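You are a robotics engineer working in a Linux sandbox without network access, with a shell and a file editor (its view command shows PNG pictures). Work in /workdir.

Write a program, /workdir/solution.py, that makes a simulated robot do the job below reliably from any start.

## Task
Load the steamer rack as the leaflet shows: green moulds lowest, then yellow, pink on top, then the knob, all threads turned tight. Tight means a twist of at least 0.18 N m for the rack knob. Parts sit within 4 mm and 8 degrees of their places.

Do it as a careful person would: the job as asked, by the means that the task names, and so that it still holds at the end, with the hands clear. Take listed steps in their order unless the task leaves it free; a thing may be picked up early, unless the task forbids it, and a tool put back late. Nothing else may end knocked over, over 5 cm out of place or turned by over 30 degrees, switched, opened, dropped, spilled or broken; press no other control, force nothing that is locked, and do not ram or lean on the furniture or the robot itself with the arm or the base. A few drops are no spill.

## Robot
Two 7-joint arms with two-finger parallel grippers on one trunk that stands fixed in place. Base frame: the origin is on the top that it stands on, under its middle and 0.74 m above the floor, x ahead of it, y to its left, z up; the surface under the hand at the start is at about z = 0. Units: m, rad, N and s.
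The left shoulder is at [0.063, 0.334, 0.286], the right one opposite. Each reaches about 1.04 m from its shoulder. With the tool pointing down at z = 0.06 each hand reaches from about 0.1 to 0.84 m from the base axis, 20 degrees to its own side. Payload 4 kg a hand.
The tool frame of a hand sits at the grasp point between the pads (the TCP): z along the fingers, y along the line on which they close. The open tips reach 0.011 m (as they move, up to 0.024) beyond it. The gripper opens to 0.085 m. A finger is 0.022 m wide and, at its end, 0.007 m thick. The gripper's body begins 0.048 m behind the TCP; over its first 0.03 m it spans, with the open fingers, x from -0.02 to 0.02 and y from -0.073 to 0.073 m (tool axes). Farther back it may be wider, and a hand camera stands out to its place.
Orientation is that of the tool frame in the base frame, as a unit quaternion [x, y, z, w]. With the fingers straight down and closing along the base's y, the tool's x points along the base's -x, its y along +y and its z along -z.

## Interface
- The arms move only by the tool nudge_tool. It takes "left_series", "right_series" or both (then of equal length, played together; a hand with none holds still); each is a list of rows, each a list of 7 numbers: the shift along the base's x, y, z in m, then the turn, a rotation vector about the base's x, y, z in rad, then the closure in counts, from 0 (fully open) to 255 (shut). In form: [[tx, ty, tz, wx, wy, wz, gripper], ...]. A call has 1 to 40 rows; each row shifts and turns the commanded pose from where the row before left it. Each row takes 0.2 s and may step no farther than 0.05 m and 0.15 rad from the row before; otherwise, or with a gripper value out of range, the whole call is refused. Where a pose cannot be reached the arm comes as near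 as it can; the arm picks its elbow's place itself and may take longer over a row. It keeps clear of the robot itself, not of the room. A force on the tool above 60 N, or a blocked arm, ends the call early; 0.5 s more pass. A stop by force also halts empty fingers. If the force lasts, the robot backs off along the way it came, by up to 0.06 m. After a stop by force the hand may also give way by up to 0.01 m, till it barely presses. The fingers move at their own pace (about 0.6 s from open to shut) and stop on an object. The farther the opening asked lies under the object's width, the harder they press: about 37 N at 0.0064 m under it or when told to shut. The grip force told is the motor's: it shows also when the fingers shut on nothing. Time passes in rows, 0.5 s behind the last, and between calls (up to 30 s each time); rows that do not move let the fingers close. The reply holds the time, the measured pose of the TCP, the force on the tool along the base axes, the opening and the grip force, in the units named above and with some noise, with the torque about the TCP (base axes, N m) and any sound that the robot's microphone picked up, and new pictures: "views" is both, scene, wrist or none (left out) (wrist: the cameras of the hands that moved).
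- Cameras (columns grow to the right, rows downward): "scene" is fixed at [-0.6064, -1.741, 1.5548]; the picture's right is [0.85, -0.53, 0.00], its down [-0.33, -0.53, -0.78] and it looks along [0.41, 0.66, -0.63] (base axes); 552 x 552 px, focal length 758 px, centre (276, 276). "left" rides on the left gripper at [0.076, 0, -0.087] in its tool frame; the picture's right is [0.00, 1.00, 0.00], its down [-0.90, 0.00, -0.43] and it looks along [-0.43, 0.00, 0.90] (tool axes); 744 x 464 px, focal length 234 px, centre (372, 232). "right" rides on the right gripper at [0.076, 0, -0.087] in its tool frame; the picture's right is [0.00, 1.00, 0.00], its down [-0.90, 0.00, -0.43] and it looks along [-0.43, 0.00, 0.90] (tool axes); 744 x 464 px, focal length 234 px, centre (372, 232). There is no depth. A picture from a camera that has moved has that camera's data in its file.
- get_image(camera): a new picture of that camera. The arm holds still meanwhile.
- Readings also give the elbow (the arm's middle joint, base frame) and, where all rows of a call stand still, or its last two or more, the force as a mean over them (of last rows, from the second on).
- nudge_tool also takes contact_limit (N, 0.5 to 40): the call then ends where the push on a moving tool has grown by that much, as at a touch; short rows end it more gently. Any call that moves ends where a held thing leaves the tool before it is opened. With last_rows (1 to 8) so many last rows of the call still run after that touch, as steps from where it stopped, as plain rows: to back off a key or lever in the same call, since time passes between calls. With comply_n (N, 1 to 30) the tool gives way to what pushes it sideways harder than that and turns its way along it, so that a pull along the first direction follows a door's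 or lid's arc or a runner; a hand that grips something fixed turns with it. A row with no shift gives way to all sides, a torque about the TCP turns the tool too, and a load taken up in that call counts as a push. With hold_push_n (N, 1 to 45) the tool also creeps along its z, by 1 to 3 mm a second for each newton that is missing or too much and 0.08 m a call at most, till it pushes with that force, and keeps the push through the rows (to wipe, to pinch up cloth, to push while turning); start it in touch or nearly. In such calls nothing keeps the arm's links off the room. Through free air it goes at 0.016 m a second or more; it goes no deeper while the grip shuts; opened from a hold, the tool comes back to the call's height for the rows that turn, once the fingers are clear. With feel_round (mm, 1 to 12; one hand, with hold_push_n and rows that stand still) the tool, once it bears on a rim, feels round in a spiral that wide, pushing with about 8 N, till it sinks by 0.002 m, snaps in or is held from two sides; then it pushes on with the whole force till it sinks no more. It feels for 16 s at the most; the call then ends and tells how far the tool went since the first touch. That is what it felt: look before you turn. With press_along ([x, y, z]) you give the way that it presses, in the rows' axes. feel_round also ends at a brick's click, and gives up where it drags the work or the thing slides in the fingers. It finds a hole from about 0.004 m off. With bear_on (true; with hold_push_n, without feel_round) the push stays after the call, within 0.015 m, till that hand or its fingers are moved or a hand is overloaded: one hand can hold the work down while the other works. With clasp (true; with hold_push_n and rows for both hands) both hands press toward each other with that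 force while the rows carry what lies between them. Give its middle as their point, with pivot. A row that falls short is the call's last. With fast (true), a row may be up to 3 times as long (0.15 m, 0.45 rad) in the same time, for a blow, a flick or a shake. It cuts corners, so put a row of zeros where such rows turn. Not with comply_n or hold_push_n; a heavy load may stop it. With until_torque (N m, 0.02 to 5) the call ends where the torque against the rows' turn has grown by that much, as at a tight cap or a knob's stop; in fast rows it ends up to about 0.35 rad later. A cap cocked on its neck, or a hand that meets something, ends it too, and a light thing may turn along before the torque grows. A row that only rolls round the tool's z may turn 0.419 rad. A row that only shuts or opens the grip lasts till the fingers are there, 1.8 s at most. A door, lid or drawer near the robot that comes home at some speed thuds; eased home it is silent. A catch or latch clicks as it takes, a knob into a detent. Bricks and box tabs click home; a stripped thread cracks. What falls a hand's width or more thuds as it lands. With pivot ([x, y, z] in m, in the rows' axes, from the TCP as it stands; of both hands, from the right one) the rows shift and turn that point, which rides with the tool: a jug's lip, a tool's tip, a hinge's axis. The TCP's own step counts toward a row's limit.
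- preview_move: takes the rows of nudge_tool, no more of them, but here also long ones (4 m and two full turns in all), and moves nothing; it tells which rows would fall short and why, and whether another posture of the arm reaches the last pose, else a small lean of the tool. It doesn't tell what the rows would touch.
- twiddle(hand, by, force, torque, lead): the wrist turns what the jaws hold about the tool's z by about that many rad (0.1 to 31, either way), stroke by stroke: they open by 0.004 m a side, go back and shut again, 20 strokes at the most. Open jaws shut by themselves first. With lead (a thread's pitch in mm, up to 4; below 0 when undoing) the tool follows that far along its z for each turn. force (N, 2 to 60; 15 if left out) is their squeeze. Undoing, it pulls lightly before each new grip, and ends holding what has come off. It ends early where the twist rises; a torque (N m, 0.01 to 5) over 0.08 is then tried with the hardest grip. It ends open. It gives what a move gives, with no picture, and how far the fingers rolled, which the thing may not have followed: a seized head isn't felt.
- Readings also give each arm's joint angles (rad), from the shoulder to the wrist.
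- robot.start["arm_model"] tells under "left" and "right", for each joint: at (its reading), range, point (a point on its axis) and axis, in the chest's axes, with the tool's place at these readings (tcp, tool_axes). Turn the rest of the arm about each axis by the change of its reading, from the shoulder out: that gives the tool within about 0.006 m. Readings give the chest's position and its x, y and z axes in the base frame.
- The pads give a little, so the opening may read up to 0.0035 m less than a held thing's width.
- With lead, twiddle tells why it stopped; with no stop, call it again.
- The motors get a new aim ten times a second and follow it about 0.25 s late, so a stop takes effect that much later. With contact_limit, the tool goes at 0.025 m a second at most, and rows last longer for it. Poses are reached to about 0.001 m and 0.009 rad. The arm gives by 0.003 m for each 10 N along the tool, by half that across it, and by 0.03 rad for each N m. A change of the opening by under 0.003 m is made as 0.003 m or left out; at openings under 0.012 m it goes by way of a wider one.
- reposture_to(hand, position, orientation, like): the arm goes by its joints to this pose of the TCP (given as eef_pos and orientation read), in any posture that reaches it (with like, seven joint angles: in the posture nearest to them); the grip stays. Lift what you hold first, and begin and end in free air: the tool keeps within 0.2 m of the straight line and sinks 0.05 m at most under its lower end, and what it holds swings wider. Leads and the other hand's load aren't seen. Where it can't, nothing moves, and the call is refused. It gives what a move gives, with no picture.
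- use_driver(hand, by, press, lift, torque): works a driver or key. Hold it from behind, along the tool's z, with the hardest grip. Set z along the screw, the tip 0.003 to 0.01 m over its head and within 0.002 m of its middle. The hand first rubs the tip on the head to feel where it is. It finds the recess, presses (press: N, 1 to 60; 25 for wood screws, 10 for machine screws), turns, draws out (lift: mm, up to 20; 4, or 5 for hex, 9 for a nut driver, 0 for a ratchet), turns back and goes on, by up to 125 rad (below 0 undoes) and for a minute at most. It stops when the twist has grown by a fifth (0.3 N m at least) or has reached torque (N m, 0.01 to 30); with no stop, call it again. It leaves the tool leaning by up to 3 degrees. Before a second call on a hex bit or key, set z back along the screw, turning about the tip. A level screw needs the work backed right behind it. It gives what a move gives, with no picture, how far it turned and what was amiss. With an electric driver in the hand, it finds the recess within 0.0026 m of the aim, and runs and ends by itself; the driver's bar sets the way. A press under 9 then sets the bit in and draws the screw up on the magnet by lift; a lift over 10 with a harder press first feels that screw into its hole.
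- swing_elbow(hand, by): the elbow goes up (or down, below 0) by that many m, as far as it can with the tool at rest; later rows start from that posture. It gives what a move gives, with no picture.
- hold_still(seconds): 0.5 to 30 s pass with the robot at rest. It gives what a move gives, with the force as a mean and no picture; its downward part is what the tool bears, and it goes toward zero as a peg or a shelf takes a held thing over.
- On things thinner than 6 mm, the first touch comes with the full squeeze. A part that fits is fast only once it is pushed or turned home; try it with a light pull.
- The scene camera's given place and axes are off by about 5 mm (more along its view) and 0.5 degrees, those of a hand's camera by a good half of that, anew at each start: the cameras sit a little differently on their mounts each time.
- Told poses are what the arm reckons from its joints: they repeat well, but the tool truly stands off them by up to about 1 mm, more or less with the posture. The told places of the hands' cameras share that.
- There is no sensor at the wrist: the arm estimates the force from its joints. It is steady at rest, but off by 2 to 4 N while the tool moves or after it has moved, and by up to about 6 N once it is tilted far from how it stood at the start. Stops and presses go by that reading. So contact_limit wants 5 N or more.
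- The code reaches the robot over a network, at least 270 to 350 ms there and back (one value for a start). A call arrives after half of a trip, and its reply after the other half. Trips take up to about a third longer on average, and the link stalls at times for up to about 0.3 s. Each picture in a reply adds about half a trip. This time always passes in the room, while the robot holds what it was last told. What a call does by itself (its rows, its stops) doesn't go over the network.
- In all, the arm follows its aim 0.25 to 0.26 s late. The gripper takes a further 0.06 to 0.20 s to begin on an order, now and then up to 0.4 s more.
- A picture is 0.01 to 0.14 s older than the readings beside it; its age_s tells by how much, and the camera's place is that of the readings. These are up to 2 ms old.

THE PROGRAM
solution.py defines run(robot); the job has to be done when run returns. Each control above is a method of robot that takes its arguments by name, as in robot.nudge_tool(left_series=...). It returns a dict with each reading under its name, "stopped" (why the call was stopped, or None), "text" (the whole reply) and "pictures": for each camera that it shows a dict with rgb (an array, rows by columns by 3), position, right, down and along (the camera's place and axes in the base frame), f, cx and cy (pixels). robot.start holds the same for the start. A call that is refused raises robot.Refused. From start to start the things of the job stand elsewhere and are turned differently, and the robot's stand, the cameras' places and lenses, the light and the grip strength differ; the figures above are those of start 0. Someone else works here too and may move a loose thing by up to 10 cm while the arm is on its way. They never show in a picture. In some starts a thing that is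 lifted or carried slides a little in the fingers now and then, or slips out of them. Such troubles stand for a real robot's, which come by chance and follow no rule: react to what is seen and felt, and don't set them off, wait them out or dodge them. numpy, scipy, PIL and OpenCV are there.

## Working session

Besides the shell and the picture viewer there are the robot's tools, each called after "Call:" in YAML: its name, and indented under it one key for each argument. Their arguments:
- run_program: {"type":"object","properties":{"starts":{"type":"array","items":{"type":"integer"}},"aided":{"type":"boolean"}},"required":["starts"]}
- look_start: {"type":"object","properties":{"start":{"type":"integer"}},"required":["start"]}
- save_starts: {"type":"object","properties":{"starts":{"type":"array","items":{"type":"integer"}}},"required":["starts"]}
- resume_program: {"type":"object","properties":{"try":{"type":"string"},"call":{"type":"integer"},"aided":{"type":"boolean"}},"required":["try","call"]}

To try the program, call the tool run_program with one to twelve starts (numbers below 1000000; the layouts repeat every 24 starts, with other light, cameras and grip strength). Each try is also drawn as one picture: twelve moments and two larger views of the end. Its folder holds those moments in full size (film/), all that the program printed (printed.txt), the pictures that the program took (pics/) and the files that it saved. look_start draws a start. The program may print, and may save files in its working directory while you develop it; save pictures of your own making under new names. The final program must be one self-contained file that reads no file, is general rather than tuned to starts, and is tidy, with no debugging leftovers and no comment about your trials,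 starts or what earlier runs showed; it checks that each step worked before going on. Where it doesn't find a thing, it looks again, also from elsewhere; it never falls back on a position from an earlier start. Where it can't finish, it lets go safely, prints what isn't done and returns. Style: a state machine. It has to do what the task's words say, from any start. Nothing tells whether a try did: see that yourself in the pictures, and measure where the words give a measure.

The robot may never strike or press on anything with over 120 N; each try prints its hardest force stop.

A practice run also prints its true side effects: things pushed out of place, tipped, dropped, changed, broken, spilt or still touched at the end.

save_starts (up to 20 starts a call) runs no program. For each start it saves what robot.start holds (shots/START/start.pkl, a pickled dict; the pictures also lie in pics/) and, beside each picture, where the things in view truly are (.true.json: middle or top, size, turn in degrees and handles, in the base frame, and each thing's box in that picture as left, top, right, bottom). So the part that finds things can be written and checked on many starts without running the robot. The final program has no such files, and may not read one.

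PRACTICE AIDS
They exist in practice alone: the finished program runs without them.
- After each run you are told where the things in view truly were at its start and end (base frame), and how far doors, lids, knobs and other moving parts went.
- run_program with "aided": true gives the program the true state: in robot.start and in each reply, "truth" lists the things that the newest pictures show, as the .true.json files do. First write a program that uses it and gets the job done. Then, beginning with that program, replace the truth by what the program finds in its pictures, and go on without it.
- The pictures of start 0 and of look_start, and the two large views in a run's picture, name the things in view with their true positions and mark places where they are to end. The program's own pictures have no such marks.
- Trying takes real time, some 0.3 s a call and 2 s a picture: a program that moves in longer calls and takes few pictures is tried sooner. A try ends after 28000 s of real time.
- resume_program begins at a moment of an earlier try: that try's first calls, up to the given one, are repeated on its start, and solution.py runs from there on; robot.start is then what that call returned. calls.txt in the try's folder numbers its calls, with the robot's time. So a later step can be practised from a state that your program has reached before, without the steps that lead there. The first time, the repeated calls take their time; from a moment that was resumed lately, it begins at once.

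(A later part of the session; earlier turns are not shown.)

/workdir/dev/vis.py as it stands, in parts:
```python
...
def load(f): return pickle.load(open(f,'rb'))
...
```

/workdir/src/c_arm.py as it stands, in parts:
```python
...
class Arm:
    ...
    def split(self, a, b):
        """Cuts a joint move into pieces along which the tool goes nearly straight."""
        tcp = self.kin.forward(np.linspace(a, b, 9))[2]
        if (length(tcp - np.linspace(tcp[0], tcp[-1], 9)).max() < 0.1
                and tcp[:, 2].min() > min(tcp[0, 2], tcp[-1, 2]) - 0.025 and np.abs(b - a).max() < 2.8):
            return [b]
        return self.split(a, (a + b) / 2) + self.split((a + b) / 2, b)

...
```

```bash
cd /workdir; cut -c1-330 runs/009_start7/log.txt
```

```text
== survey (rack 0)
  #1 t1.5 l other {} pos [0.3596 0.187  0.2352] F [-0.3  0.7  1.3] M [-0.07, -0.22, -0.06] open 0.0853 grip 0.0 stop None 
  #2 t5.5 l other {} pos [0.3276 0.1608 0.2681] F [-0.6  0.3  0.3] M [0.08, -0.23, 0.1] open 0.0853 grip 0.0 stop None 
  #3 t8.9 l other {} pos [0.226  0.3129 0.2252] F [-1.1 -0.2  0.5] M [0.02, -0.33, -0.04] open 0.0853 grip 0.2 stop None 
  #4 t12.5 l other {} pos [0.2398 0.2998 0.2198] F [0.1 0.3 0.4] M [-0.14, -0.06, 0.09] open 0.0853 grip 0.0 stop None 
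  #5 t15.4 r other {} pos [ 0.3966 -0.0396  0.2658] F [-0.1 -0.3 -0.2] M [0.12, -0.2, -0.04] open 0.0853 grip 0.1 stop None 
  #6 shot s001 right
  #7 t22.2 r other {} pos [ 0.3    -0.2273  0.2658] F [ 0.1  1.4 -0.4] M [-0.14, 0.0, -0.02] open 0.0853 grip 0.1 stop None 
  #8 shot s002 right
  #9 t27.2 r other {} pos [ 0.2332 -0.4503  0.2655] F [ 0.4  0.8 -0.5] M [-0.04, -0.02, -0.03] open 0.0853 grip 0.0 stop None 
  #10 shot s003 right
  #11 t33.1 r other {} pos [ 0.0632 -0.4514  0.2389] F [-0.7  0.4 -0.7] M [0.19, -0.2, -0.07] open 0.0853 grip 0.1 stop None 
  #12 t37.5 r other {} pos [ 0.0404 -0.455   0.3178] F [1.3 1.3 0.7] M [-0.12, 0.17, 0.01] open 0.0853 grip 0.1 stop None 
  #13 t42.3 r other {} pos [-0.0001 -0.5803  0.2202] F [ 0.2  1.  -0.3] M [-0.12, -0.09, 0.05] open 0.0853 grip 0.2 stop None 
  #14 t45.4 l other {} pos [0.2951 0.2965 0.2113] F [-1.7  0.6  0.1] M [-0.02, -0.37, 0.15] open 0.0853 grip 0.2 stop None 
  #15 t48.9 l other {} pos [0.3468 0.3581 0.27  ] F [-0.9  0.8  0.6] M [-0.28, -0.23, 0.03] open 0.0853 grip 0.0 stop None 
  #16 t52.5 l other {} pos [ 0.4933 -0.      0.2627] F [0.4 1.9 0.1] M [-0.06, 0.05, -0.22] open 0.0853 grip 0.0 stop None 
  #17 t56.7 l other {} pos [ 0.5397 -0.1655  0.3855] F [ 2.1  2.5 -0.6] M [-0.41, 0.05, -0.33] open 0.0853 grip 0.0 stop None 
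  #18 t60.3 l other {} pos [0.4469 0.2199 0.2361] F [-1.3  1.   0.1] M [-0.26, -0.18, 0.24] open 0.0853 grip 0.1 stop None 
  #19 shot s004 left
  #20 t65.9 l other {} pos [0.4329 0.1118 0.2415] F [-0.4  1.  -0.9] M [-0.26, -0.03, -0.11] open 0.0853 grip 0.1 stop None 
  #21 t69.8 l other {} pos [ 0.3207 -0.003   0.254 ] F [-0.7  1.2  0.7] M [-0.25, -0.12, 0.29] open 0.0853 grip 0.1 stop None 
  #22 shot s005 left
  #23 t74.7 l other {} pos [0.2629 0.2497 0.2653] F [0.3 1.2 0.3] M [-0.1, -0.05, 0.08] open 0.0853 grip 0.0 stop None 
  #24 shot s006 left
  fit 13 parts match [0.92 0.89 0.82 0.86 0.82 0.79 0.79 0.88 0.92 0.53 0.86 0.8  0.64] mount [ 3.4  0.2 -2.1 -1.3  3.8  4. ]
  fit 3 parts match [0.78 0.   0.  ] mount [ 3.4  0.2 -2.1 -1.3  3.8  4. ]
  fit 4 parts match [0.94 0.93 0.95 0.85] mount [ 1.3 -0.2  4.8 -4.2 -0.   4.5]
  fit 3 parts match [0.67 0.89 0.92] mount [ 1.3 -0.2  4.8 -4.2 -0.   4.5]
  parts [('foot', [0.4041, 0.0015]), ('plate', [0.3073, 0.2039]), ('plate', [0.4484, 0.2861]), ('green mould', [0.3579, -0.2392]), ('green mould', [0.2798, -0.161]), ('yellow mould', [0.3578, -0.1609]), ('pink mould', [0.2718, -0.2342]), ('yellow mould', [0.4357, -0.239]), ('plate', [0.3072, 0.368]), ('yellow mould', [0.2799, -0
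== choose (rack 0)
  plan left plate [0.3073 0.2039] -> [0.4041 0.0015] az 15->15 tilt 38 ease 0.51 cpu 3.6
== approach (rack 0)
  #25 t84.9 l 1 {} pos [0.2631 0.2497 0.2654] F [0.3 1.3 0.3] M [-0.11, -0.04, 0.1] open 0.0396 grip 0.0 stop None ["left joints allow a turn about the tool's z of: [6.283, -1.222]"]
  #26 t89.8 l other {} pos [0.5099 0.0861 0.2436] F [-0.1  2.1 -1.3] M [-0.49, -0.18, -0.28] open 0.0396 grip 0.1 stop None 
  #27 t94.2 l other {} pos [0.5369 0.0215 0.31  ] F [0.8 2.5 1.1] M [-0.17, 0.05, -0.39] open 0.0396 grip 0.0 stop None 
  #28 t97.4 l other {} pos [ 0.4037 -0.3227  0.3489] F [1.5 3.5 0.2] M [-0.48, 0.05, -0.39] open 0.0396 grip 0.0 stop None 
  #29 t100.6 l other {} pos [ 0.4043 -0.1154  0.1224] F [0.2 0.2 0.9] M [-0.11, 0.02, -0.17] open 0.0396 grip 0.1 stop None 
  #30 t103.8 l other {} pos [ 0.2998 -0.0058  0.1849] F [-0.8 -0.1 -0.2] M [0.12, -0.2, 0.03] open 0.0396 grip 0.2 stop None 
  #31 t106.2 l other {} pos [0.3137 0.206  0.0983] F [-1.5  0.2 -0.3] M [0.07, -0.16, 0.19] open 0.0396 grip 0.2 stop None 
  #32 shot s007 left
    truth near rack: [('stefo', [0.404, 0.001, 0.081], -52.0, 0)]
  fit plate n1 -> [0.3078 0.2043] base 0.0040 yaw 0.0 d [0.5 0.4 0. ] match [0.95]
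  fit plate n4 -> [0.3075 0.204 ] base 0.0038 yaw 0.0 d [-0.3 -0.3 -0.2] match [0.94]
  fit plate n1 -> [0.3078 0.2043] base 0.0038 yaw 0.0 d [0.3 0.3 0. ] match [0.93]
== grasp (rack 0)
  #33 t108.0 l 2 {} pos [0.3153 0.2061 0.0603] F [-0.6  1.3  0.9] M [-0.05, -0.2, 0.24] open 0.0396 grip 0.0 stop None ["left joints allow a turn about the tool's z of: [1.745, -6.283]"]
  #34 t109.8 l 2 {'contact_limit': 8} pos [0.3153 0.2067 0.0355] F [-0.8 -0.6  0.2] M [0.26, -0.38, 0.14] open 0.0396 grip 0.1 stop None ["left joints allow a turn about the tool's z of: [1.745, -6.283]"]
  #35 t111.2 l 1 {} pos [0.3154 0.2067 0.0356] F [-0.3 -0.5  0.6] M [0.28, -0.34, 0.15] open 0.023 grip 35.9 stop None ["left joints allow a turn about the tool's z of: [1.745, -6.283]"]
== carry (rack 0)
  #36 t112.6 l 3 {} pos [0.315  0.2065 0.0458] F [-1.2  0.8 -1.1] M [0.12, -0.32, 0.04] open 0.023 grip 35.7 stop None ["left joints allow a turn about the tool's z of: [1.745, -6.283]"]
  #37 t117.7 l 21 {} pos [0.4114 0.003  0.2207] F [-1.9  0.5 -0.2] M [-0.04, -0.45, -0.05] open 0.023 grip 35.5 stop None ["left joints allow a turn about the tool's z of: [1.571, -5.76]"]
== seat (rack 0)
  #38 shot s008 left
    truth near rack: [('stefo', [0.404, 0.001, 0.081], -52.0, 0), ('stepl', [0.404, 0.001, 0.199], -91.0, 0)]
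  fit plate n1 -> [0.4038 0.0022] base 0.1886 yaw -0.6 d [-0.3  0.7 -0.4] match [0.87]
  #39 t119.2 l 1 {} pos [0.4115 0.0031 0.2205] F [-1.6  0.4 -0.4] M [-0.05, -0.4, -0.08] open 0.023 grip 35.7 stop None ["left joints allow a turn about the tool's z of: [1.571, -5.76]"]
  #40 t126.2 l 8 {'contact_limit': 8} pos [0.4114 0.0025 0.0672] F [ 0.5 -0.1 -0.5] M [-0.03, -0.05, 0.03] open 0.023 grip 36.1 stop None ["left joints allow a turn about the tool's z of: [1.396, -5.934]"]
== release (rack 0)
  #41 t127.6 l 1 {} pos [0.4119 0.0023 0.0668] F [ 0.6 -0.2  0.4] M [-0.03, -0.01, -0.01] open 0.0392 grip 0.0 stop None ["left joints allow a turn about the tool's z of: [1.396, -5.934]"]
  #42 t130.1 l 8 {} pos [0.4117 0.0027 0.2146] F [-1.3  0.9  0. ] M [0.05, -0.18, 0.09] open 0.0392 grip 0.0 stop None ["left joints allow a turn about the tool's z of: [1.571, -5.76]"]
  #43 shot s009 left
    truth near rack: [('stefo', [0.404, 0.001, 0.081], -52.0, 0), ('stepl', [0.404, 0.0, 0.044], -91.0, 0)]
== choose (rack 1)
  #44 t135.1 l other {} pos [ 0.3484 -0.0272  0.1713] F [0.8 1.  1. ] M [-0.24, -0.03, 0.01] open 0.0392 grip 0.0 stop None 
  #45 t138.5 l other {} pos [ 0.3004 -0.1279  0.2466] F [1.5 2.5 0.1] M [-0.26, 0.1, -0.41] open 0.0392 grip 0.1 stop None 
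  #46 t143.1 l other {} pos [ 0.3082 -0.0958  0.4995] F [ 0.2  2.7 -1.3] M [-0.34, -0.02, -0.23] open 0.0392 grip 0.1 stop None 
  #47 t146.7 l other {} pos [0.3493 0.1199 0.2421] F [0.6 0.7 0.5] M [-0.25, 0.17, -0.14] open 0.0392 grip 0.0 stop None 
  #48 t150.2 l other {} pos [0.2398 0.2999 0.2203] F [-1.5 -0.1  0.2] M [0.0, -0.37, -0.06] open 0.0392 grip 0.1 stop None 
  plan right green mould [ 0.3579 -0.2392] -> [ 0.3811 -0.0384] az -45->-90 tilt 20 ease 1.13 cpu 12.6
== approach (rack 1)
  #49 t162.9 r 1 {} pos [-0.0001 -0.5803  0.2201] F [ 0.1  0.7 -0.4] M [-0.12, -0.09, 0.04] open 0.068 grip 0.1 stop None ["right joints allow a turn about the tool's z of: [2.793, -4.712]"]
  #50 t167.1 r other {} pos [ 0.0183 -0.4312  0.1995] F [-0.3 -0.3 -0.5] M [0.08, -0.13, -0.03] open 0.0684 grip 0.1 stop None 
  #51 t170.7 r other {} pos [-0.0035 -0.5318  0.1876] F [-2.1 -0.7  0.1] M [0.06, -0.37, -0.07] open 0.0684 grip 0.0 stop None 
  #52 t174.7 r other {} pos [ 0.2926 -0.3959  0.0999] F [-0.8 -1.2 -1. ] M [0.02, -0.22, -0.1] open 0.068 grip 0.0 stop None 
  #53 t176.9 r other {} pos [ 0.3878 -0.2689  0.0947] F [-1.1  0.  -0.8] M [0.0, -0.22, -0.12] open 0.068 grip 0.1 stop None 
  #54 shot s010 right
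    truth near rack: [('stefo', [0.404, 0.001, 0.081], -52.0, 0), ('stepl', [0.404, 0.0, 0.044], -91.0, 0)]
  fit green mould n1 -> [ 0.3575 -0.2387] base 0.0040 yaw -0.0 d [-0.4  0.5  0. ] match [0.67]
  fit green mould n4 -> [ 0.3578 -0.239 ] base 0.0040 yaw -0.0 d [ 0.3 -0.3  0. ] match [0.78]
  fit green mould n1 -> [ 0.3576 -0.2387] base 0.0040 yaw -0.0 d [-0.2  0.4  0. ] match [0.7]
== grasp (rack 1)
  #55 t178.9 r 3 {} pos [ 0.3606 -0.2416  0.0754] F [-0.1 -0.2  1. ] M [0.05, -0.08, 0.01] open 0.068 grip 0.1 stop None ["right joints allow a turn about the tool's z of: [6.283, -2.269]"]
  #56 t180.7 r 2 {'contact_limit': 8} pos [ 0.3602 -0.2419  0.0501] F [ 0.4 -0.1 -0.5] M [0.04, 0.03, 0.13] open 0.0684 grip 0.0 stop None ["right joints allow a turn about the tool's z of: [6.283, -2.094]"]
  #57 t182.2 r 1 {} pos [ 0.3601 -0.2418  0.0504] F [0.4 0.2 0. ] M [-0.01, 0.01, 0.11] open 0.0518 grip 17.9 stop None ["right joints allow a turn about the tool's z of: [6.283, -2.094]"]
== carry (rack 1)
  #58 t183.6 r 3 {} pos [ 0.3611 -0.2422  0.0599] F [-0.1 -0.1 -1.4] M [-0.01, -0.12, 0.04] open 0.0518 grip 17.5 stop None ["right joints allow a turn about the tool's z of: [6.283, -2.269]"]
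  #59 t187.3 r 14 {} pos [ 0.381  -0.043   0.1291] F [-0.5  0.5  0. ] M [-0.02, -0.12, -0.08] open 0.0518 grip 17.5 stop None ["right joints allow a turn about the tool's z of: [4.887, -3.316]"]
== seat (rack 1)
  #60 shot s011 right
    truth near rack: [('stefo', [0.404, 0.001, 0.081], -52.0, 0), ('gremo', [0.381, -0.041, 0.1], -135.0, 0), ('stepl', [0.404, 0.0, 0.044], -91.0, 0)]
  fit mould n1 -> [ 0.381  -0.0393] base 0.0830 yaw -45.0 d [-0.  -0.9  0. ] match [0.48]
  fit plate n1 -> [0.4041 0.0008] base 0.0360 yaw -1.0 d [ 0.  -0.7  0. ] match [0.79]
  #61 t188.8 r 1 {} pos [ 0.3807 -0.0425  0.1296] F [-0.3  0.   0.4] M [-0.16, -0.12, 0.07] open 0.0518 grip 17.4 stop None ["right joints allow a turn about the tool's z of: [4.887, -3.316]"]
  #62 t192.1 r 4 {'contact_limit': 8} pos [ 0.3796 -0.0421  0.0667] F [-0.7  0.1  0. ] M [-0.15, -0.05, 0.02] open 0.0518 grip 17.4 stop None ["right joints allow a turn about the tool's z of: [5.061, -3.316]"]
== release (rack 1)
  #63 t193.4 r 1 {} pos [ 0.3806 -0.0422  0.0678] F [-0.8  0.4  0. ] M [-0.07, -0.02, -0.08] open 0.068 grip 0.0 stop None ["right joints allow a turn about the tool's z of: [5.061, -3.316]"]
  #64 t195.8 r 8 {} pos [ 0.3804 -0.0432  0.2115] F [ 0.3  0.4 -1.7] M [0.03, 0.03, 0.01] open 0.068 grip 0.1 stop None ["right joints allow a turn about the tool's z of: [4.363, -3.316]"]
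  #65 shot s012 right
    truth near rack: [('stefo', [0.404, 0.001, 0.081], -52.0, 0), ('gremo', [0.381, -0.04, 0.035], -135.0, 1), ('stepl', [0.404, 0.0, 0.044], -91.0, 1)]
== choose (rack 2)
  plan right green mould [ 0.4515 -0.3102] -> [0.4501 0.0007] az -105->-30 tilt 20 ease 0.95 cpu 5.8
== approach (rack 2)
  #66 t203.1 r 1 {} pos [ 0.3804 -0.043   0.2111] F [ 0.2  0.4 -1.6] M [0.02, 0.01, 0.0] open 0.068 grip 0.0 stop None ["right joints allow a turn about the tool's z of: [4.363, -3.316]"]
  #67 t206.2 r other {} pos [ 0.4407 -0.3503  0.0951] F [ 0.3  0.3 -0.1] M [-0.11, -0.02, -0.02] open 0.068 grip 0.0 stop None 
  #68 shot s013 right
    truth near rack: [('stefo', [0.404, 0.001, 0.081], -52.0, 0), ('gremo', [0.381, -0.04, 0.035], -135.0, 1), ('stepl', [0.404, 0.0, 0.044], -91.0, 1)]
  fit green mould n1 -> [ 0.452  -0.3111] base 0.0040 yaw -0.0 d [ 0.5 -0.9  0. ] match [0.78]
  fit green mould n4 -> [ 0.452  -0.3107] base 0.0038 yaw -0.0 d [-0.   0.4 -0.2] match [0.8]
  fit green mould n1 -> [ 0.452 -0.311] base 0.0038 yaw -0.0 d [-0.  -0.4  0. ] match [0.68]
== grasp (rack 2)
  #69 t208.3 r 3 {} pos [ 0.4512 -0.3151  0.0751] F [ 0.2 -0.8  0.6] M [0.08, -0.09, 0.09] open 0.068 grip 0.1 stop None ["right joints allow a turn about the tool's z of: [5.585, -2.793]"]
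  #70 t210.1 r 2 {'contact_limit': 8} pos [ 0.4509 -0.315   0.0499] F [0.5 0.9 0. ] M [-0.11, 0.02, -0.05] open 0.068 grip 0.1 stop None ["right joints allow a turn about the tool's z of: [5.585, -2.793]"]
  #71 t211.5 r 1 {} pos [ 0.4508 -0.3151  0.0503] F [0.4 0.9 0.1] M [-0.09, 0.0, -0.06] open 0.0518 grip 16.7 stop None ["right joints allow a turn about the tool's z of: [5.585, -2.793]"]
== carry (rack 2)
  #72 t213.0 r 3 {} pos [ 0.4508 -0.3159  0.0601] F [ 0.4  0.9 -0.7] M [-0.2, -0.01, -0.1] open 0.0518 grip 16.9 stop None ["right joints allow a turn about the tool's z of: [5.585, -2.793]"]
  #73 t217.8 r 20 {} pos [ 0.4543 -0.0014  0.1291] F [ 0.1  0.7 -0.4] M [0.02, -0.09, 0.02] open 0.0518 grip 17.0 stop None ["right joints allow a turn about the tool's z of: [5.585, -1.745]"]
== seat (rack 2)
  #74 shot s014 right
    truth near rack: [('stefo', [0.404, 0.001, 0.081], -52.0, 0), ('gremo', [0.381, -0.04, 0.035], -135.0, 1), ('gremo', [0.451, 0.001, 0.1], -119.0, 0), ('stepl', [0.404, 0.0, 0.044], -91.0, 1)]
  fit mould n1 -> [0.4507 0.0011] base 0.0830 yaw 75.0 d [0.7 0.4 0. ] match [0.67]
  fit plate n1 -> [0.4041 0.0013] base 0.0360 yaw -0.7 d [0.  0.5 0. ] match [0.71]
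  #75 t219.5 r 1 {} pos [ 0.4528 -0.0022  0.1291] F [ 0.1  0.6 -0.6] M [-0.01, -0.1, 0.01] open 0.0518 grip 16.9 stop None ["right joints allow a turn about the tool's z of: [5.585, -1.745]"]
  #76 t222.8 r 4 {'contact_limit': 8} pos [ 0.4532 -0.0021  0.0666] F [-0.1  0.1 -0.5] M [-0.05, -0.15, 0.08] open 0.0518 grip 17.2 stop None ["right joints allow a turn about the tool's z of: [5.76, -1.745]"]
== release (rack 2)
  #77 t224.0 r 1 {} pos [ 0.4533 -0.0021  0.067 ] F [-0.1  0.1  0. ] M [-0.05, -0.16, 0.08] open 0.068 grip 0.2 stop None ["right joints allow a turn about the tool's z of: [5.76, -1.745]"]
  #78 t226.4 r 8 {} pos [ 0.4535 -0.0016  0.2111] F [ 0.4  0.2 -0.3] M [-0.13, -0.06, 0.09] open 0.068 grip 0.1 stop None ["right joints allow a turn about the tool's z of: [5.236, -1.92]"]
  #79 shot s015 right
    truth near rack: [('stefo', [0.404, 0.001, 0.081], -52.0, 0), ('gremo', [0.375, -0.034, 0.036], -139.0, 0), ('gremo', [0.448, -0.006, 0.036], -129.0, 0), ('stepl', [0.403, 0.001, 0.044], -98.0, 0)]
== choose (rack 3)
  plan right green mould [ 0.2798 -0.161 ] -> [0.3816 0.0416] az 60->90 tilt 20 ease 0.57 cpu 2.7
== approach (rack 3)
  #80 t230.7 r 1 {} pos [ 0.4536 -0.0017  0.2111] F [ 0.5  0.1 -0.2] M [-0.12, -0.05, 0.09] open 0.068 grip 0.1 stop None ["right joints allow a turn about the tool's z of: [5.236, -1.92]"]
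  #81 t234.3 r other {} pos [ 0.3662 -0.1357  0.123 ] F [-1.5  0.  -1.3] M [-0.11, -0.25, 0.21] open 0.068 grip 0.0 stop None 
  #82 t237.8 r other {} pos [ 0.3339 -0.2882  0.195 ] F [-1.2 -0.7 -0.8] M [0.06, -0.07, 0.06] open 0.068 grip 0.1 stop None 
  #83 t245.3 r other {} pos [ 0.3002 -0.1248  0.0953] F [-1.1  0.  -0.3] M [-0.12, -0.27, 0.09] open 0.068 grip 0.1 stop None 
  #84 shot s016 right
    truth near rack: [('stefo', [0.404, 0.001, 0.081], -52.0, 0), ('gremo', [0.375, -0.034, 0.036], -139.0, 0), ('gremo', [0.448, -0.006, 0.036], -129.0, 0), ('stepl', [0.403, 0.001, 0.044], -98.0, 0)]
  fit green mould n1 -> [ 0.2793 -0.1615] base 0.0040 yaw -0.0 d [-0.5 -0.5  0. ] match [0.63]
  fit green mould n4 -> [ 0.2796 -0.1612] base 0.0043 yaw -0.0 d [0.3 0.3 0.3] match [0.8]
  fit green mould n1 -> [ 0.2793 -0.1615] base 0.0040 yaw -0.0 d [-0.3 -0.3  0. ] match [0.73]
== grasp (rack 3)
  #85 t247.3 r 3 {} pos [ 0.2815 -0.1584  0.075 ] F [-0.1  0.5 -0.1] M [-0.08, -0.24, 0.08] open 0.068 grip 0.0 stop None ["right joints allow a turn about the tool's z of: [1.745, -6.283]"]
  #86 t249.1 r 2 {'contact_limit': 8} pos [ 0.2815 -0.1583  0.0501] F [-0.9 -0.6  0.4] M [0.09, -0.19, 0.1] open 0.068 grip 0.1 stop None ["right joints allow a turn about the tool's z of: [1.571, -6.283]"]
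  #87 t250.6 r 1 {} pos [ 0.2817 -0.1582  0.0506] F [-0.7 -0.6  0.5] M [0.1, -0.17, 0.04] open 0.0515 grip 17.7 stop None ["right joints allow a turn about the tool's z of: [1.571, -6.283]"]
== carry (rack 3)
  #88 t252.0 r 3 {} pos [ 0.2811 -0.1577  0.0606] F [-1.1 -0.3 -0.6] M [0.08, -0.29, 0.21] open 0.0515 grip 17.3 stop None ["right joints allow a turn about the tool's z of: [1.571, -6.283]"]
  #89 t257.1 r 21 {} pos [0.3818 0.0462 0.2355] F [-1.1  0.2 -0.4] M [-0.01, -0.28, 0.08] open 0.0515 grip 17.3 stop None ["right joints allow a turn about the tool's z of: [1.222, -6.109]"]
== seat (rack 3)
  #90 shot s017 right
    truth near rack: [('gremo', [0.375, -0.034, 0.036], -139.0, 0), ('gremo', [0.382, 0.042, 0.206], -60.0, 0), ('gremo', [0.448, -0.006, 0.036], -129.0, 0), ('stepl', [0.403, 0.001, 0.044], -98.0, 0)]
  fit mould n1 -> [0.3811 0.0419] base 0.1890 yaw 30.0 d [-0.5  0.3  0. ] match [0.64]
  fit plate n1 -> [0.4027 0.0021] base 0.0360 yaw -7.9 d [-1.4  0.9  0. ] match [0.57]
  #91 t258.6 r 1 {} pos [0.3858 0.0484 0.2354] F [-1.   0.4 -0.6] M [-0.16, -0.19, 0.13] open 0.0515 grip 17.2 stop None ["right joints allow a turn about the tool's z of: [1.222, -6.109]"]
  #92 t266.2 r 9 {'contact_limit': 8} pos [0.386  0.049  0.0671] F [-0.1  0.4  0.3] M [-0.03, -0.04, -0.02] open 0.0515 grip 17.5 stop None ["right joints allow a turn about the tool's z of: [1.222, -6.283]"]
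== release (rack 3)
  #93 t267.7 r 1 {} pos [0.3861 0.049  0.0673] F [-0.2  0.3  0.7] M [-0.04, -0.05, -0.02] open 0.0684 grip 0.0 stop None ["right joints allow a turn about the tool's z of: [1.222, -6.283]"]
  #94 t270.2 r 8 {} pos [0.386  0.0488 0.2115] F [0.3 0.9 0.1] M [-0.09, -0.05, -0.03] open 0.0684 grip 0.0 stop None ["right joints allow a turn about the tool's z of: [1.396, -6.109]"]
  #95 shot s018 right
    truth near rack: [('gremo', [0.375, -0.034, 0.036], -139.0, 0), ('gremo', [0.386, 0.045, 0.036], -59.0, 0), ('gremo', [0.448, -0.006, 0.036], -129.0, 0), ('stepl', [0.403, 0.001, 0.044], -98.0, 0)]
== choose (rack 4)
  #96 t274.3 r other {} pos [ 0.2191 -0.1372  0.1762] F [-0.5  0.2  0.6] M [-0.1, -0.28, 0.06] open 0.0684 grip 0.1 stop None 
  #97 t277.1 r other {} pos [ 0.2852 -0.4512  0.1983] F [0.7 0.6 0.4] M [-0.17, 0.04, 0.08] open 0.0684 grip 0.0 stop None 
  #98 t279.9 r other {} pos [-0.0005 -0.5801  0.2201] F [0.1 0.  0.2] M [-0.05, -0.05, 0.03] open 0.0684 grip 0.0 stop None 
  plan left spacer [0.5023 0.4965] -> [0.4041 0.0015] az -45->-105 tilt 38 ease 0.45 cpu 2.6
== approach (rack 4)
  #99 t283.4 l 1 {} pos [0.24   0.2997 0.2205] F [-1.7 -0.1  0.3] M [0.03, -0.4, -0.03] open 0.0392 grip 0.0 stop None ["left joints allow a turn about the tool's z of: [2.618, -5.585]"]
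  #100 t289.8 l other {} pos [0.3913 0.0764 0.2371] F [-0.1  2.1  0. ] M [-0.36, -0.04, -0.14] open 0.0392 grip 0.1 stop None 
  #101 t293.3 l other {} pos [ 0.2557 -0.1894  0.4015] F [ 1.   1.8 -1.1] M [-0.33, -0.01, -0.35] open 0.0392 grip 0.1 stop None 
  #102 t295.8 l other {} pos [ 0.3691 -0.3629  0.5022] F [ 2.5  3.2 -1.3] M [-0.18, 0.07, -0.6] open 0.0392 grip 0.2 stop None 
  #103 t298.0 l other {} pos [ 0.2147 -0.4861  0.2854] F [ 2.   1.7 -0.4] M [-0.06, -0.06, -0.28] open 0.0392 grip 0.1 stop None 
  #104 t300.8 l other {} pos [ 0.4114 -0.2128  0.1693] F [ 0.6  0.9 -0.9] M [-0.24, -0.05, -0.18] open 0.0392 grip 0.1 stop None 
  #105 t303.7 l other {} pos [0.3356 0.0317 0.2731] F [ 0.   1.2 -0.1] M [-0.08, -0.04, 0.13] open 0.0392 grip 0.0 stop None 
  #106 t310.1 l other {} pos [0.5083 0.2023 0.1231] F [-1.4  0.6  1.6] M [-0.18, -0.43, -0.05] open 0.0392 grip 0.0 stop None 
  #107 t313.2 l other {} pos [0.6567 0.3828 0.1681] F [-0.3  0.3 -0.8] M [-0.07, -0.02, -0.08] open 0.0392 grip 0.0 stop None 
  #108 t315.8 l other {} pos [0.5065 0.4926 0.0975] F [-0.9  0.9  0.7] M [0.04, -0.21, -0.04] open 0.0392 grip 0.1 stop None 
  #109 shot s019 left
    truth near rack: [('gremo', [0.375, -0.034, 0.036], -139.0, 0), ('gremo', [0.386, 0.045, 0.036], -59.0, 0), ('gremo', [0.448, -0.006, 0.036], -129.0, 0), ('stepl', [0.403, 0.001, 0.044], -98.0, 0)]
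  fit spacer n1 -> [0.5038 0.4984] base 0.0020 yaw 0.0 d [1.5 1.8 0. ] match [0.93]
  fit spacer n4 -> [0.5037 0.4984] base -0.0001 yaw 0.0 d [-0.1  0.  -2.1] match [0.9]
  fit spacer n1 -> [0.5038 0.4984] base 0.0000 yaw 0.0 d [ 0.1 -0.1  0. ] match [0.87]
== grasp (rack 4)
  #110 t317.6 l 2 {} pos [0.51   0.4915 0.0655] F [-0.7  0.2  1.9] M [-0.12, -0.36, -0.04] open 0.0392 grip 0.2 stop None ["left joints allow a turn about the tool's z of: [5.934, -1.571]"]
  #111 t319.5 l 2 {'contact_limit': 8} pos [0.51   0.4914 0.041 ] F [-0.2  1.4  2. ] M [-0.2, -0.38, 0.07] open 0.0392 grip 0.1 stop None ["left joints allow a turn about the tool's z of: [5.934, -1.571]"]
  #112 t320.9 l 1 {} pos [0.5101 0.4914 0.0413] F [-0.1  1.6  2.2] M [-0.22, -0.38, 0.12] open 0.022 grip 35.1 stop None ["left joints allow a turn about the tool's z of: [5.934, -1.571]"]
== carry (rack 4)
  #113 t322.4 l 3 {} pos [0.5107 0.4915 0.0511] F [-1.3  0.6  0.6] M [-0.19, -0.39, 0.03] open 0.022 grip 35.5 stop None ["left joints allow a turn about the tool's z of: [5.934, -1.571]"]
  #114 t330.4 l 36 {} pos [ 0.4017 -0.0076  0.2299] F [0.8 1.8 1.7] M [-0.38, -0.04, -0.03] open 0.022 grip 35.4 stop None ["left joints allow a turn about the tool's z of: [5.76, -1.745]"]
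== seat (rack 4)
  #115 shot s020 left
    truth near rack: [('gremo', [0.386, 0.045, 0.036], -59.0, 0), ('gremo', [0.448, -0.006, 0.036], -129.0, 0), ('stepl', [0.403, 0.001, 0.044], -98.0, 0), ('racsp', [0.403, 0.0, 0.202], -127.0, 0)]
  fit spacer n1 -> [0.4033 0.0014] base 0.1890 yaw -60.0 d [-0.7 -0.1  0. ] match [0.47]
  #116 t331.9 l 1 {} pos [ 0.4019 -0.0074  0.2299] F [0.8 1.8 1.3] M [-0.33, -0.05, 0.0] open 0.022 grip 35.8 stop None ["left joints allow a turn about the tool's z of: [5.76, -1.745]"]
  #117 t338.1 l 7 {'contact_limit': 8} pos [ 0.4024 -0.0076  0.0958] F [-0.1  1.9  2.3] M [-0.48, -0.04, 0.03] open 0.022 grip 35.7 stop None ["left joints allow a turn about the tool's z of: [5.934, -1.571]"]
== release (rack 4)
  #118 t339.4 l 1 {} pos [ 0.4024 -0.0075  0.0958] F [-0.1  1.8  2.2] M [-0.46, -0.06, 0.02] open 0.0374 grip 0.1 stop None ["left joints allow a turn about the tool's z of: [5.934, -1.571]"]
  #119 t341.4 l 6 {} pos [ 0.4022 -0.0074  0.2146] F [-1.1  2.   1.9] M [-0.38, -0.11, -0.16] open 0.0374 grip 0.1 stop None ["left joints allow a turn about the tool's z of: [5.76, -1.745]"]
  #120 shot s021 left
    truth near rack: [('gremo', [0.386, 0.045, 0.036], -59.0, 0), ('gremo', [0.448, -0.006, 0.036], -129.0, 0), ('stepl', [0.403, 0.001, 0.044], -98.0, 0), ('racsp', [0.404, 0.0, 0.067], -127.0, 0)]
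== choose (rack 5)
  plan left plate [0.4484 0.2861] -> [0.4041 0.0015] az 30->22 tilt 38 ease 0.42 cpu 2.0
== approach (rack 5)
  #121 t344.9 l 1 {} pos [ 0.402  -0.0074  0.2141] F [-0.7  1.6  1.7] M [-0.33, -0.05, -0.15] open 0.0374 grip 0.1 stop None ["left joints allow a turn about the tool's z of: [5.76, -1.745]"]
  #122 t352.9 l other {} pos [0.4565 0.1661 0.1134] F [-0.8  0.2  0.9] M [0.07, -0.34, -0.03] open 0.0374 grip 0.0 stop None 
  #123 t360.8 l other {} pos [0.4535 0.2891 0.0985] F [-0.9 -1.1  0.6] M [0.06, -0.22, -0.02] open 0.0374 grip 0.1 stop None 
  #124 shot s022 left
    truth near rack: [('gremo', [0.386, 0.045, 0.036], -59.0, 0), ('gremo', [0.448, -0.006, 0.036], -129.0, 0), ('stepl', [0.403, 0.001, 0.044], -98.0, 0), ('racsp', [0.404, 0.0, 0.067], -127.0, 0)]
  fit plate n1 -> [0.4488 0.2865] base 0.0040 yaw 0.1 d [0.4 0.4 0. ] match [0.91]
  fit plate n4 -> [0.4486 0.2863] base 0.0035 yaw 0.1 d [-0.1 -0.2 -0.5] match [0.94]
  fit plate n1 -> [0.4488 0.2865] base 0.0035 yaw 0.1 d [0.1 0.2 0. ] match [0.96]
== grasp (rack 5)
  #125 t362.7 l 2 {} pos [0.4554 0.2897 0.06  ] F [-1.3  0.2  0.6] M [0.26, -0.19, 0.21] open 0.0374 grip 0.1 stop None ["left joints allow a turn about the tool's z of: [1.396, -6.283]"]
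  #126 t364.5 l 2 {'contact_limit': 8} pos [0.4547 0.2897 0.0353] F [0.1 1.5 0.4] M [-0.01, -0.11, 0.13] open 0.0374 grip 0.0 stop None ["left joints allow a turn about the tool's z of: [1.222, -6.283]"]
  #127 t365.9 l 1 {} pos [0.4548 0.2898 0.0356] F [0.1 1.3 0.5] M [0.01, -0.08, 0.1] open 0.0238 grip 35.8 stop None ["left joints allow a turn about the tool's z of: [1.222, -6.283]"]
== carry (rack 5)
  #128 t367.3 l 3 {} pos [0.4555 0.2907 0.0448] F [-0.5  0.9 -2.5] M [-0.01, 0.05, 0.08] open 0.0238 grip 35.7 stop None ["left joints allow a turn about the tool's z of: [1.396, -6.283]"]
  #129 t373.0 l 24 {} pos [0.4113 0.0041 0.2203] F [ 0.   1.1 -0.6] M [-0.12, -0.01, 0.11] open 0.0238 grip 35.1 stop None ["left joints allow a turn about the tool's z of: [1.745, -5.76]"]
== seat (rack 5)
  #130 shot s023 left
    truth near rack: [('gremo', [0.448, -0.006, 0.036], -129.0, 0), ('stepl', [0.403, 0.001, 0.044], -98.0, 0), ('racsp', [0.404, 0.0, 0.067], -127.0, 0), ('stepl', [0.405, 0.001, 0.199], -98.0, 0)]
  fit plate n1 -> [0.4041 0.0027] base 0.1887 yaw -7.7 d [ 0.   1.2 -0.3] match [0.86]
  #131 t374.6 l 1 {} pos [0.4109 0.0034 0.2212] F [-0.5  1.1 -0.2] M [-0.1, -0.11, 0.12] open 0.0238 grip 36.0 stop None ["left joints allow a turn about the tool's z of: [1.745, -5.76]"]
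  #132 t379.8 l 6 {'contact_limit': 8} pos [0.4107 0.0031 0.1127] F [-0.8  1.3 -1. ] M [-0.2, -0.11, 0.16] open 0.0238 grip 35.6 stop None ["left joints allow a turn about the tool's z of: [1.571, -5.934]"]
== release (rack 5)
  #133 t381.0 l 1 {} pos [0.411  0.0032 0.1135] F [-0.8  0.1 -0.5] M [-0.14, 0.01, 0.0] open 0.0392 grip 0.1 stop None ["left joints allow a turn about the tool's z of: [1.571, -5.934]"]
  #134 t383.0 l 6 {} pos [0.4112 0.0031 0.2151] F [-0.1  0.3  0.2] M [-0.04, -0.12, -0.16] open 0.0392 grip 0.0 stop None ["left joints allow a turn about the tool's z of: [1.745, -5.76]"]
  #135 shot s024 left
    truth near rack: [('gremo', [0.448, -0.006, 0.036], -129.0, 0), ('stepl', [0.403, 0.001, 0.044], -98.0, 0), ('racsp', [0.404, 0.0, 0.067], -127.0, 0), ('stepl', [0.404, 0.0, 0.09], -98.0, 0)]
```

```bash
cd /workdir; cat > dev/show.py <<'E'
import sys,pickle,numpy as np,cv2
d=sys.argv[1]; cols=int(sys.argv[2]); sc=float(sys.argv[3]); ims=[]
for a in sys.argv[4:]:
    n,*b=a.split(':'); im=np.asarray(pickle.load(open(f'{d}/s{int(n):03d}.pkl','rb'))['picture']['rgb'])[...,::-1]
    if b: x0,y0,x1,y1=map(int,b[0].split(',')); im=im[y0:y1,x0:x1]
    im=cv2.resize(im,None,fx=sc,fy=sc,interpolation=cv2.INTER_CUBIC if sc>1 else cv2.INTER_AREA); cv2.putText(im,n,(3,14),0,.5,(255,255,0)); ims.append(im)
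while len(ims)%cols: ims.append(ims[0]*0)
cv2.imwrite('pics/z.png',np.vstack([np.hstack(ims[i:i+cols]) for i in range(0,len(ims),cols)]))
E
rm -f pics/z.png; python dev/show.py runs/009_start7 3 0.85 7 8 9 11 14 17 20 21 23
```

```text
(no output)
```

View /workdir/pics/z.png

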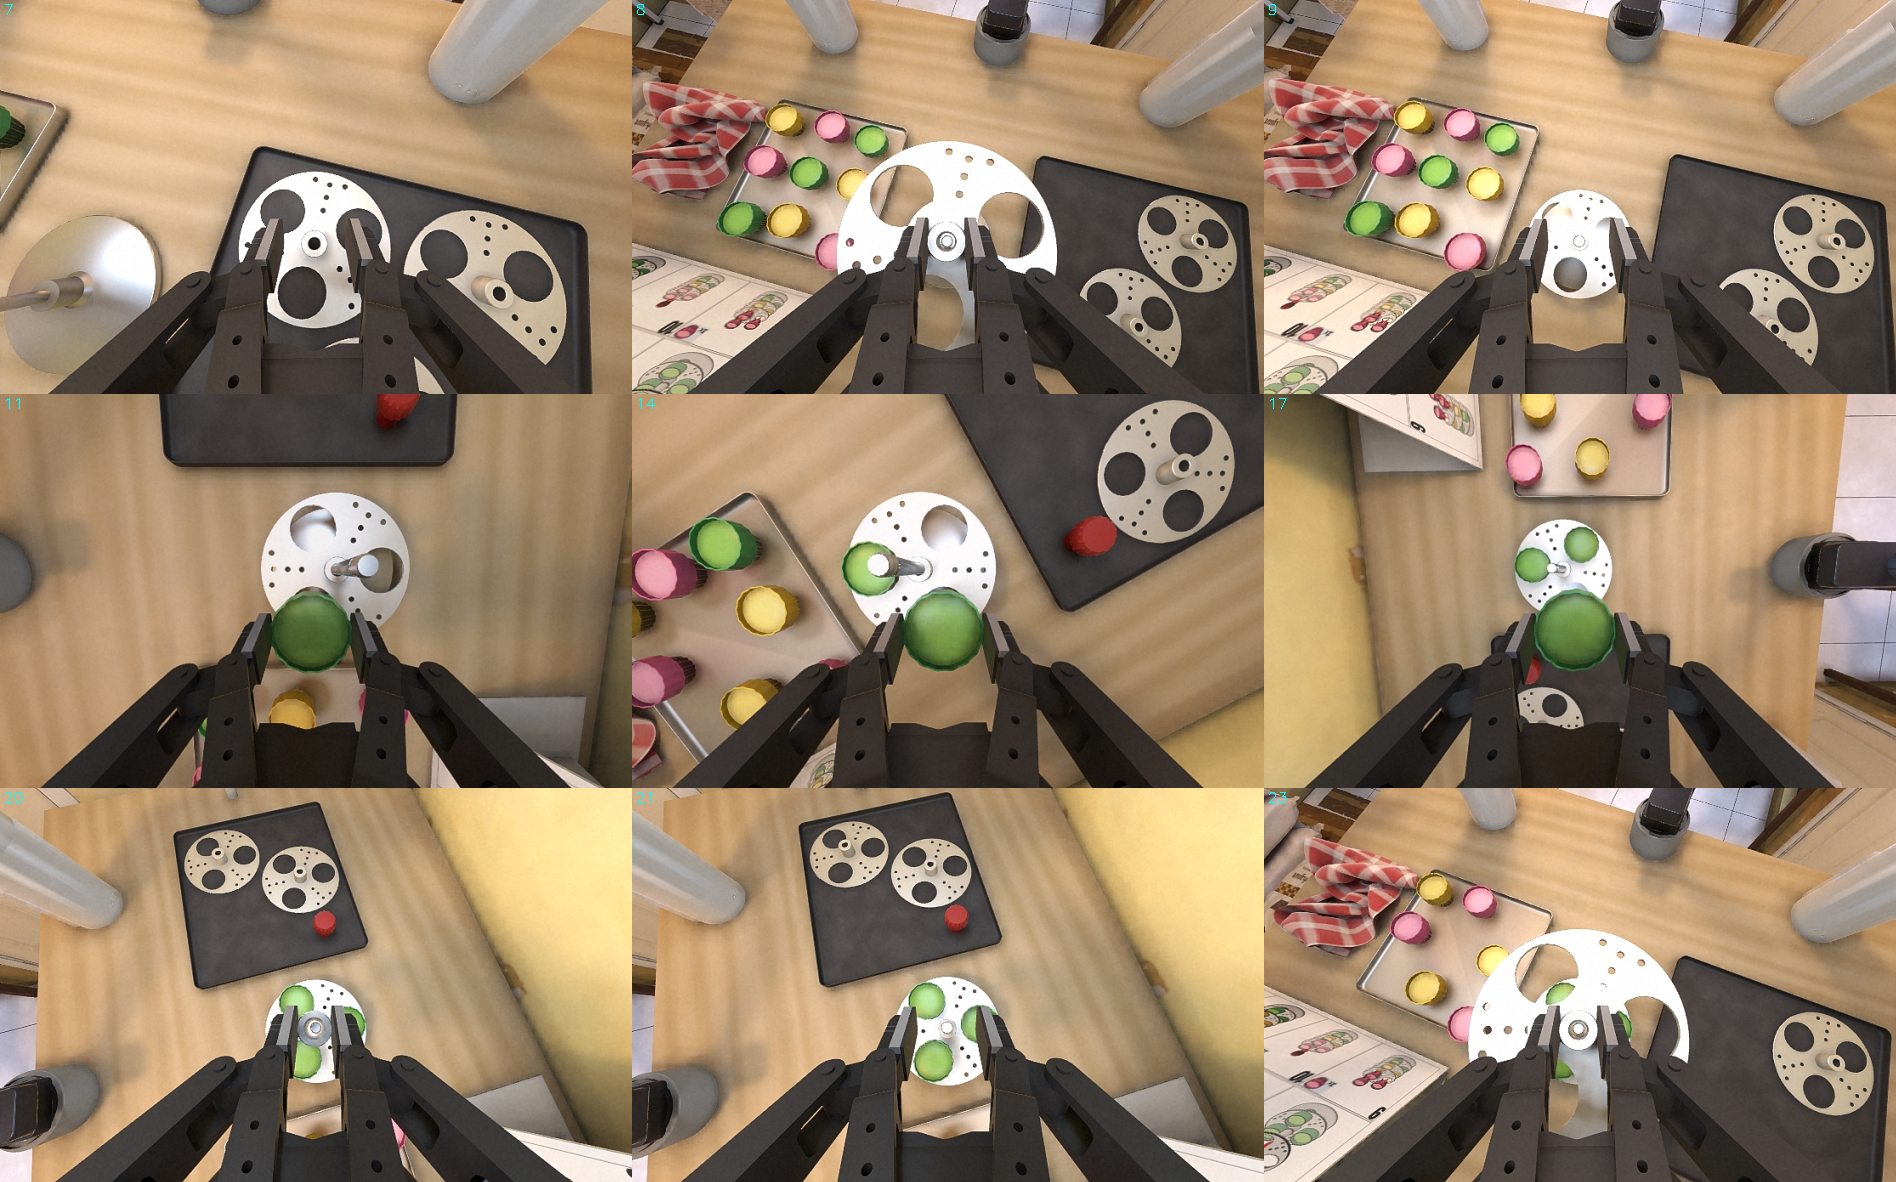

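```bash
cd /workdir; rm -f pics/z.png; python dev/show.py runs/009_start7 3 6 8:325,240,415,330 20:325,240,415,330 23:325,240,415,330 9:325,240,415,330 21:325,240,415,330 24:325,240,415,330
```

```text
(no output)
```

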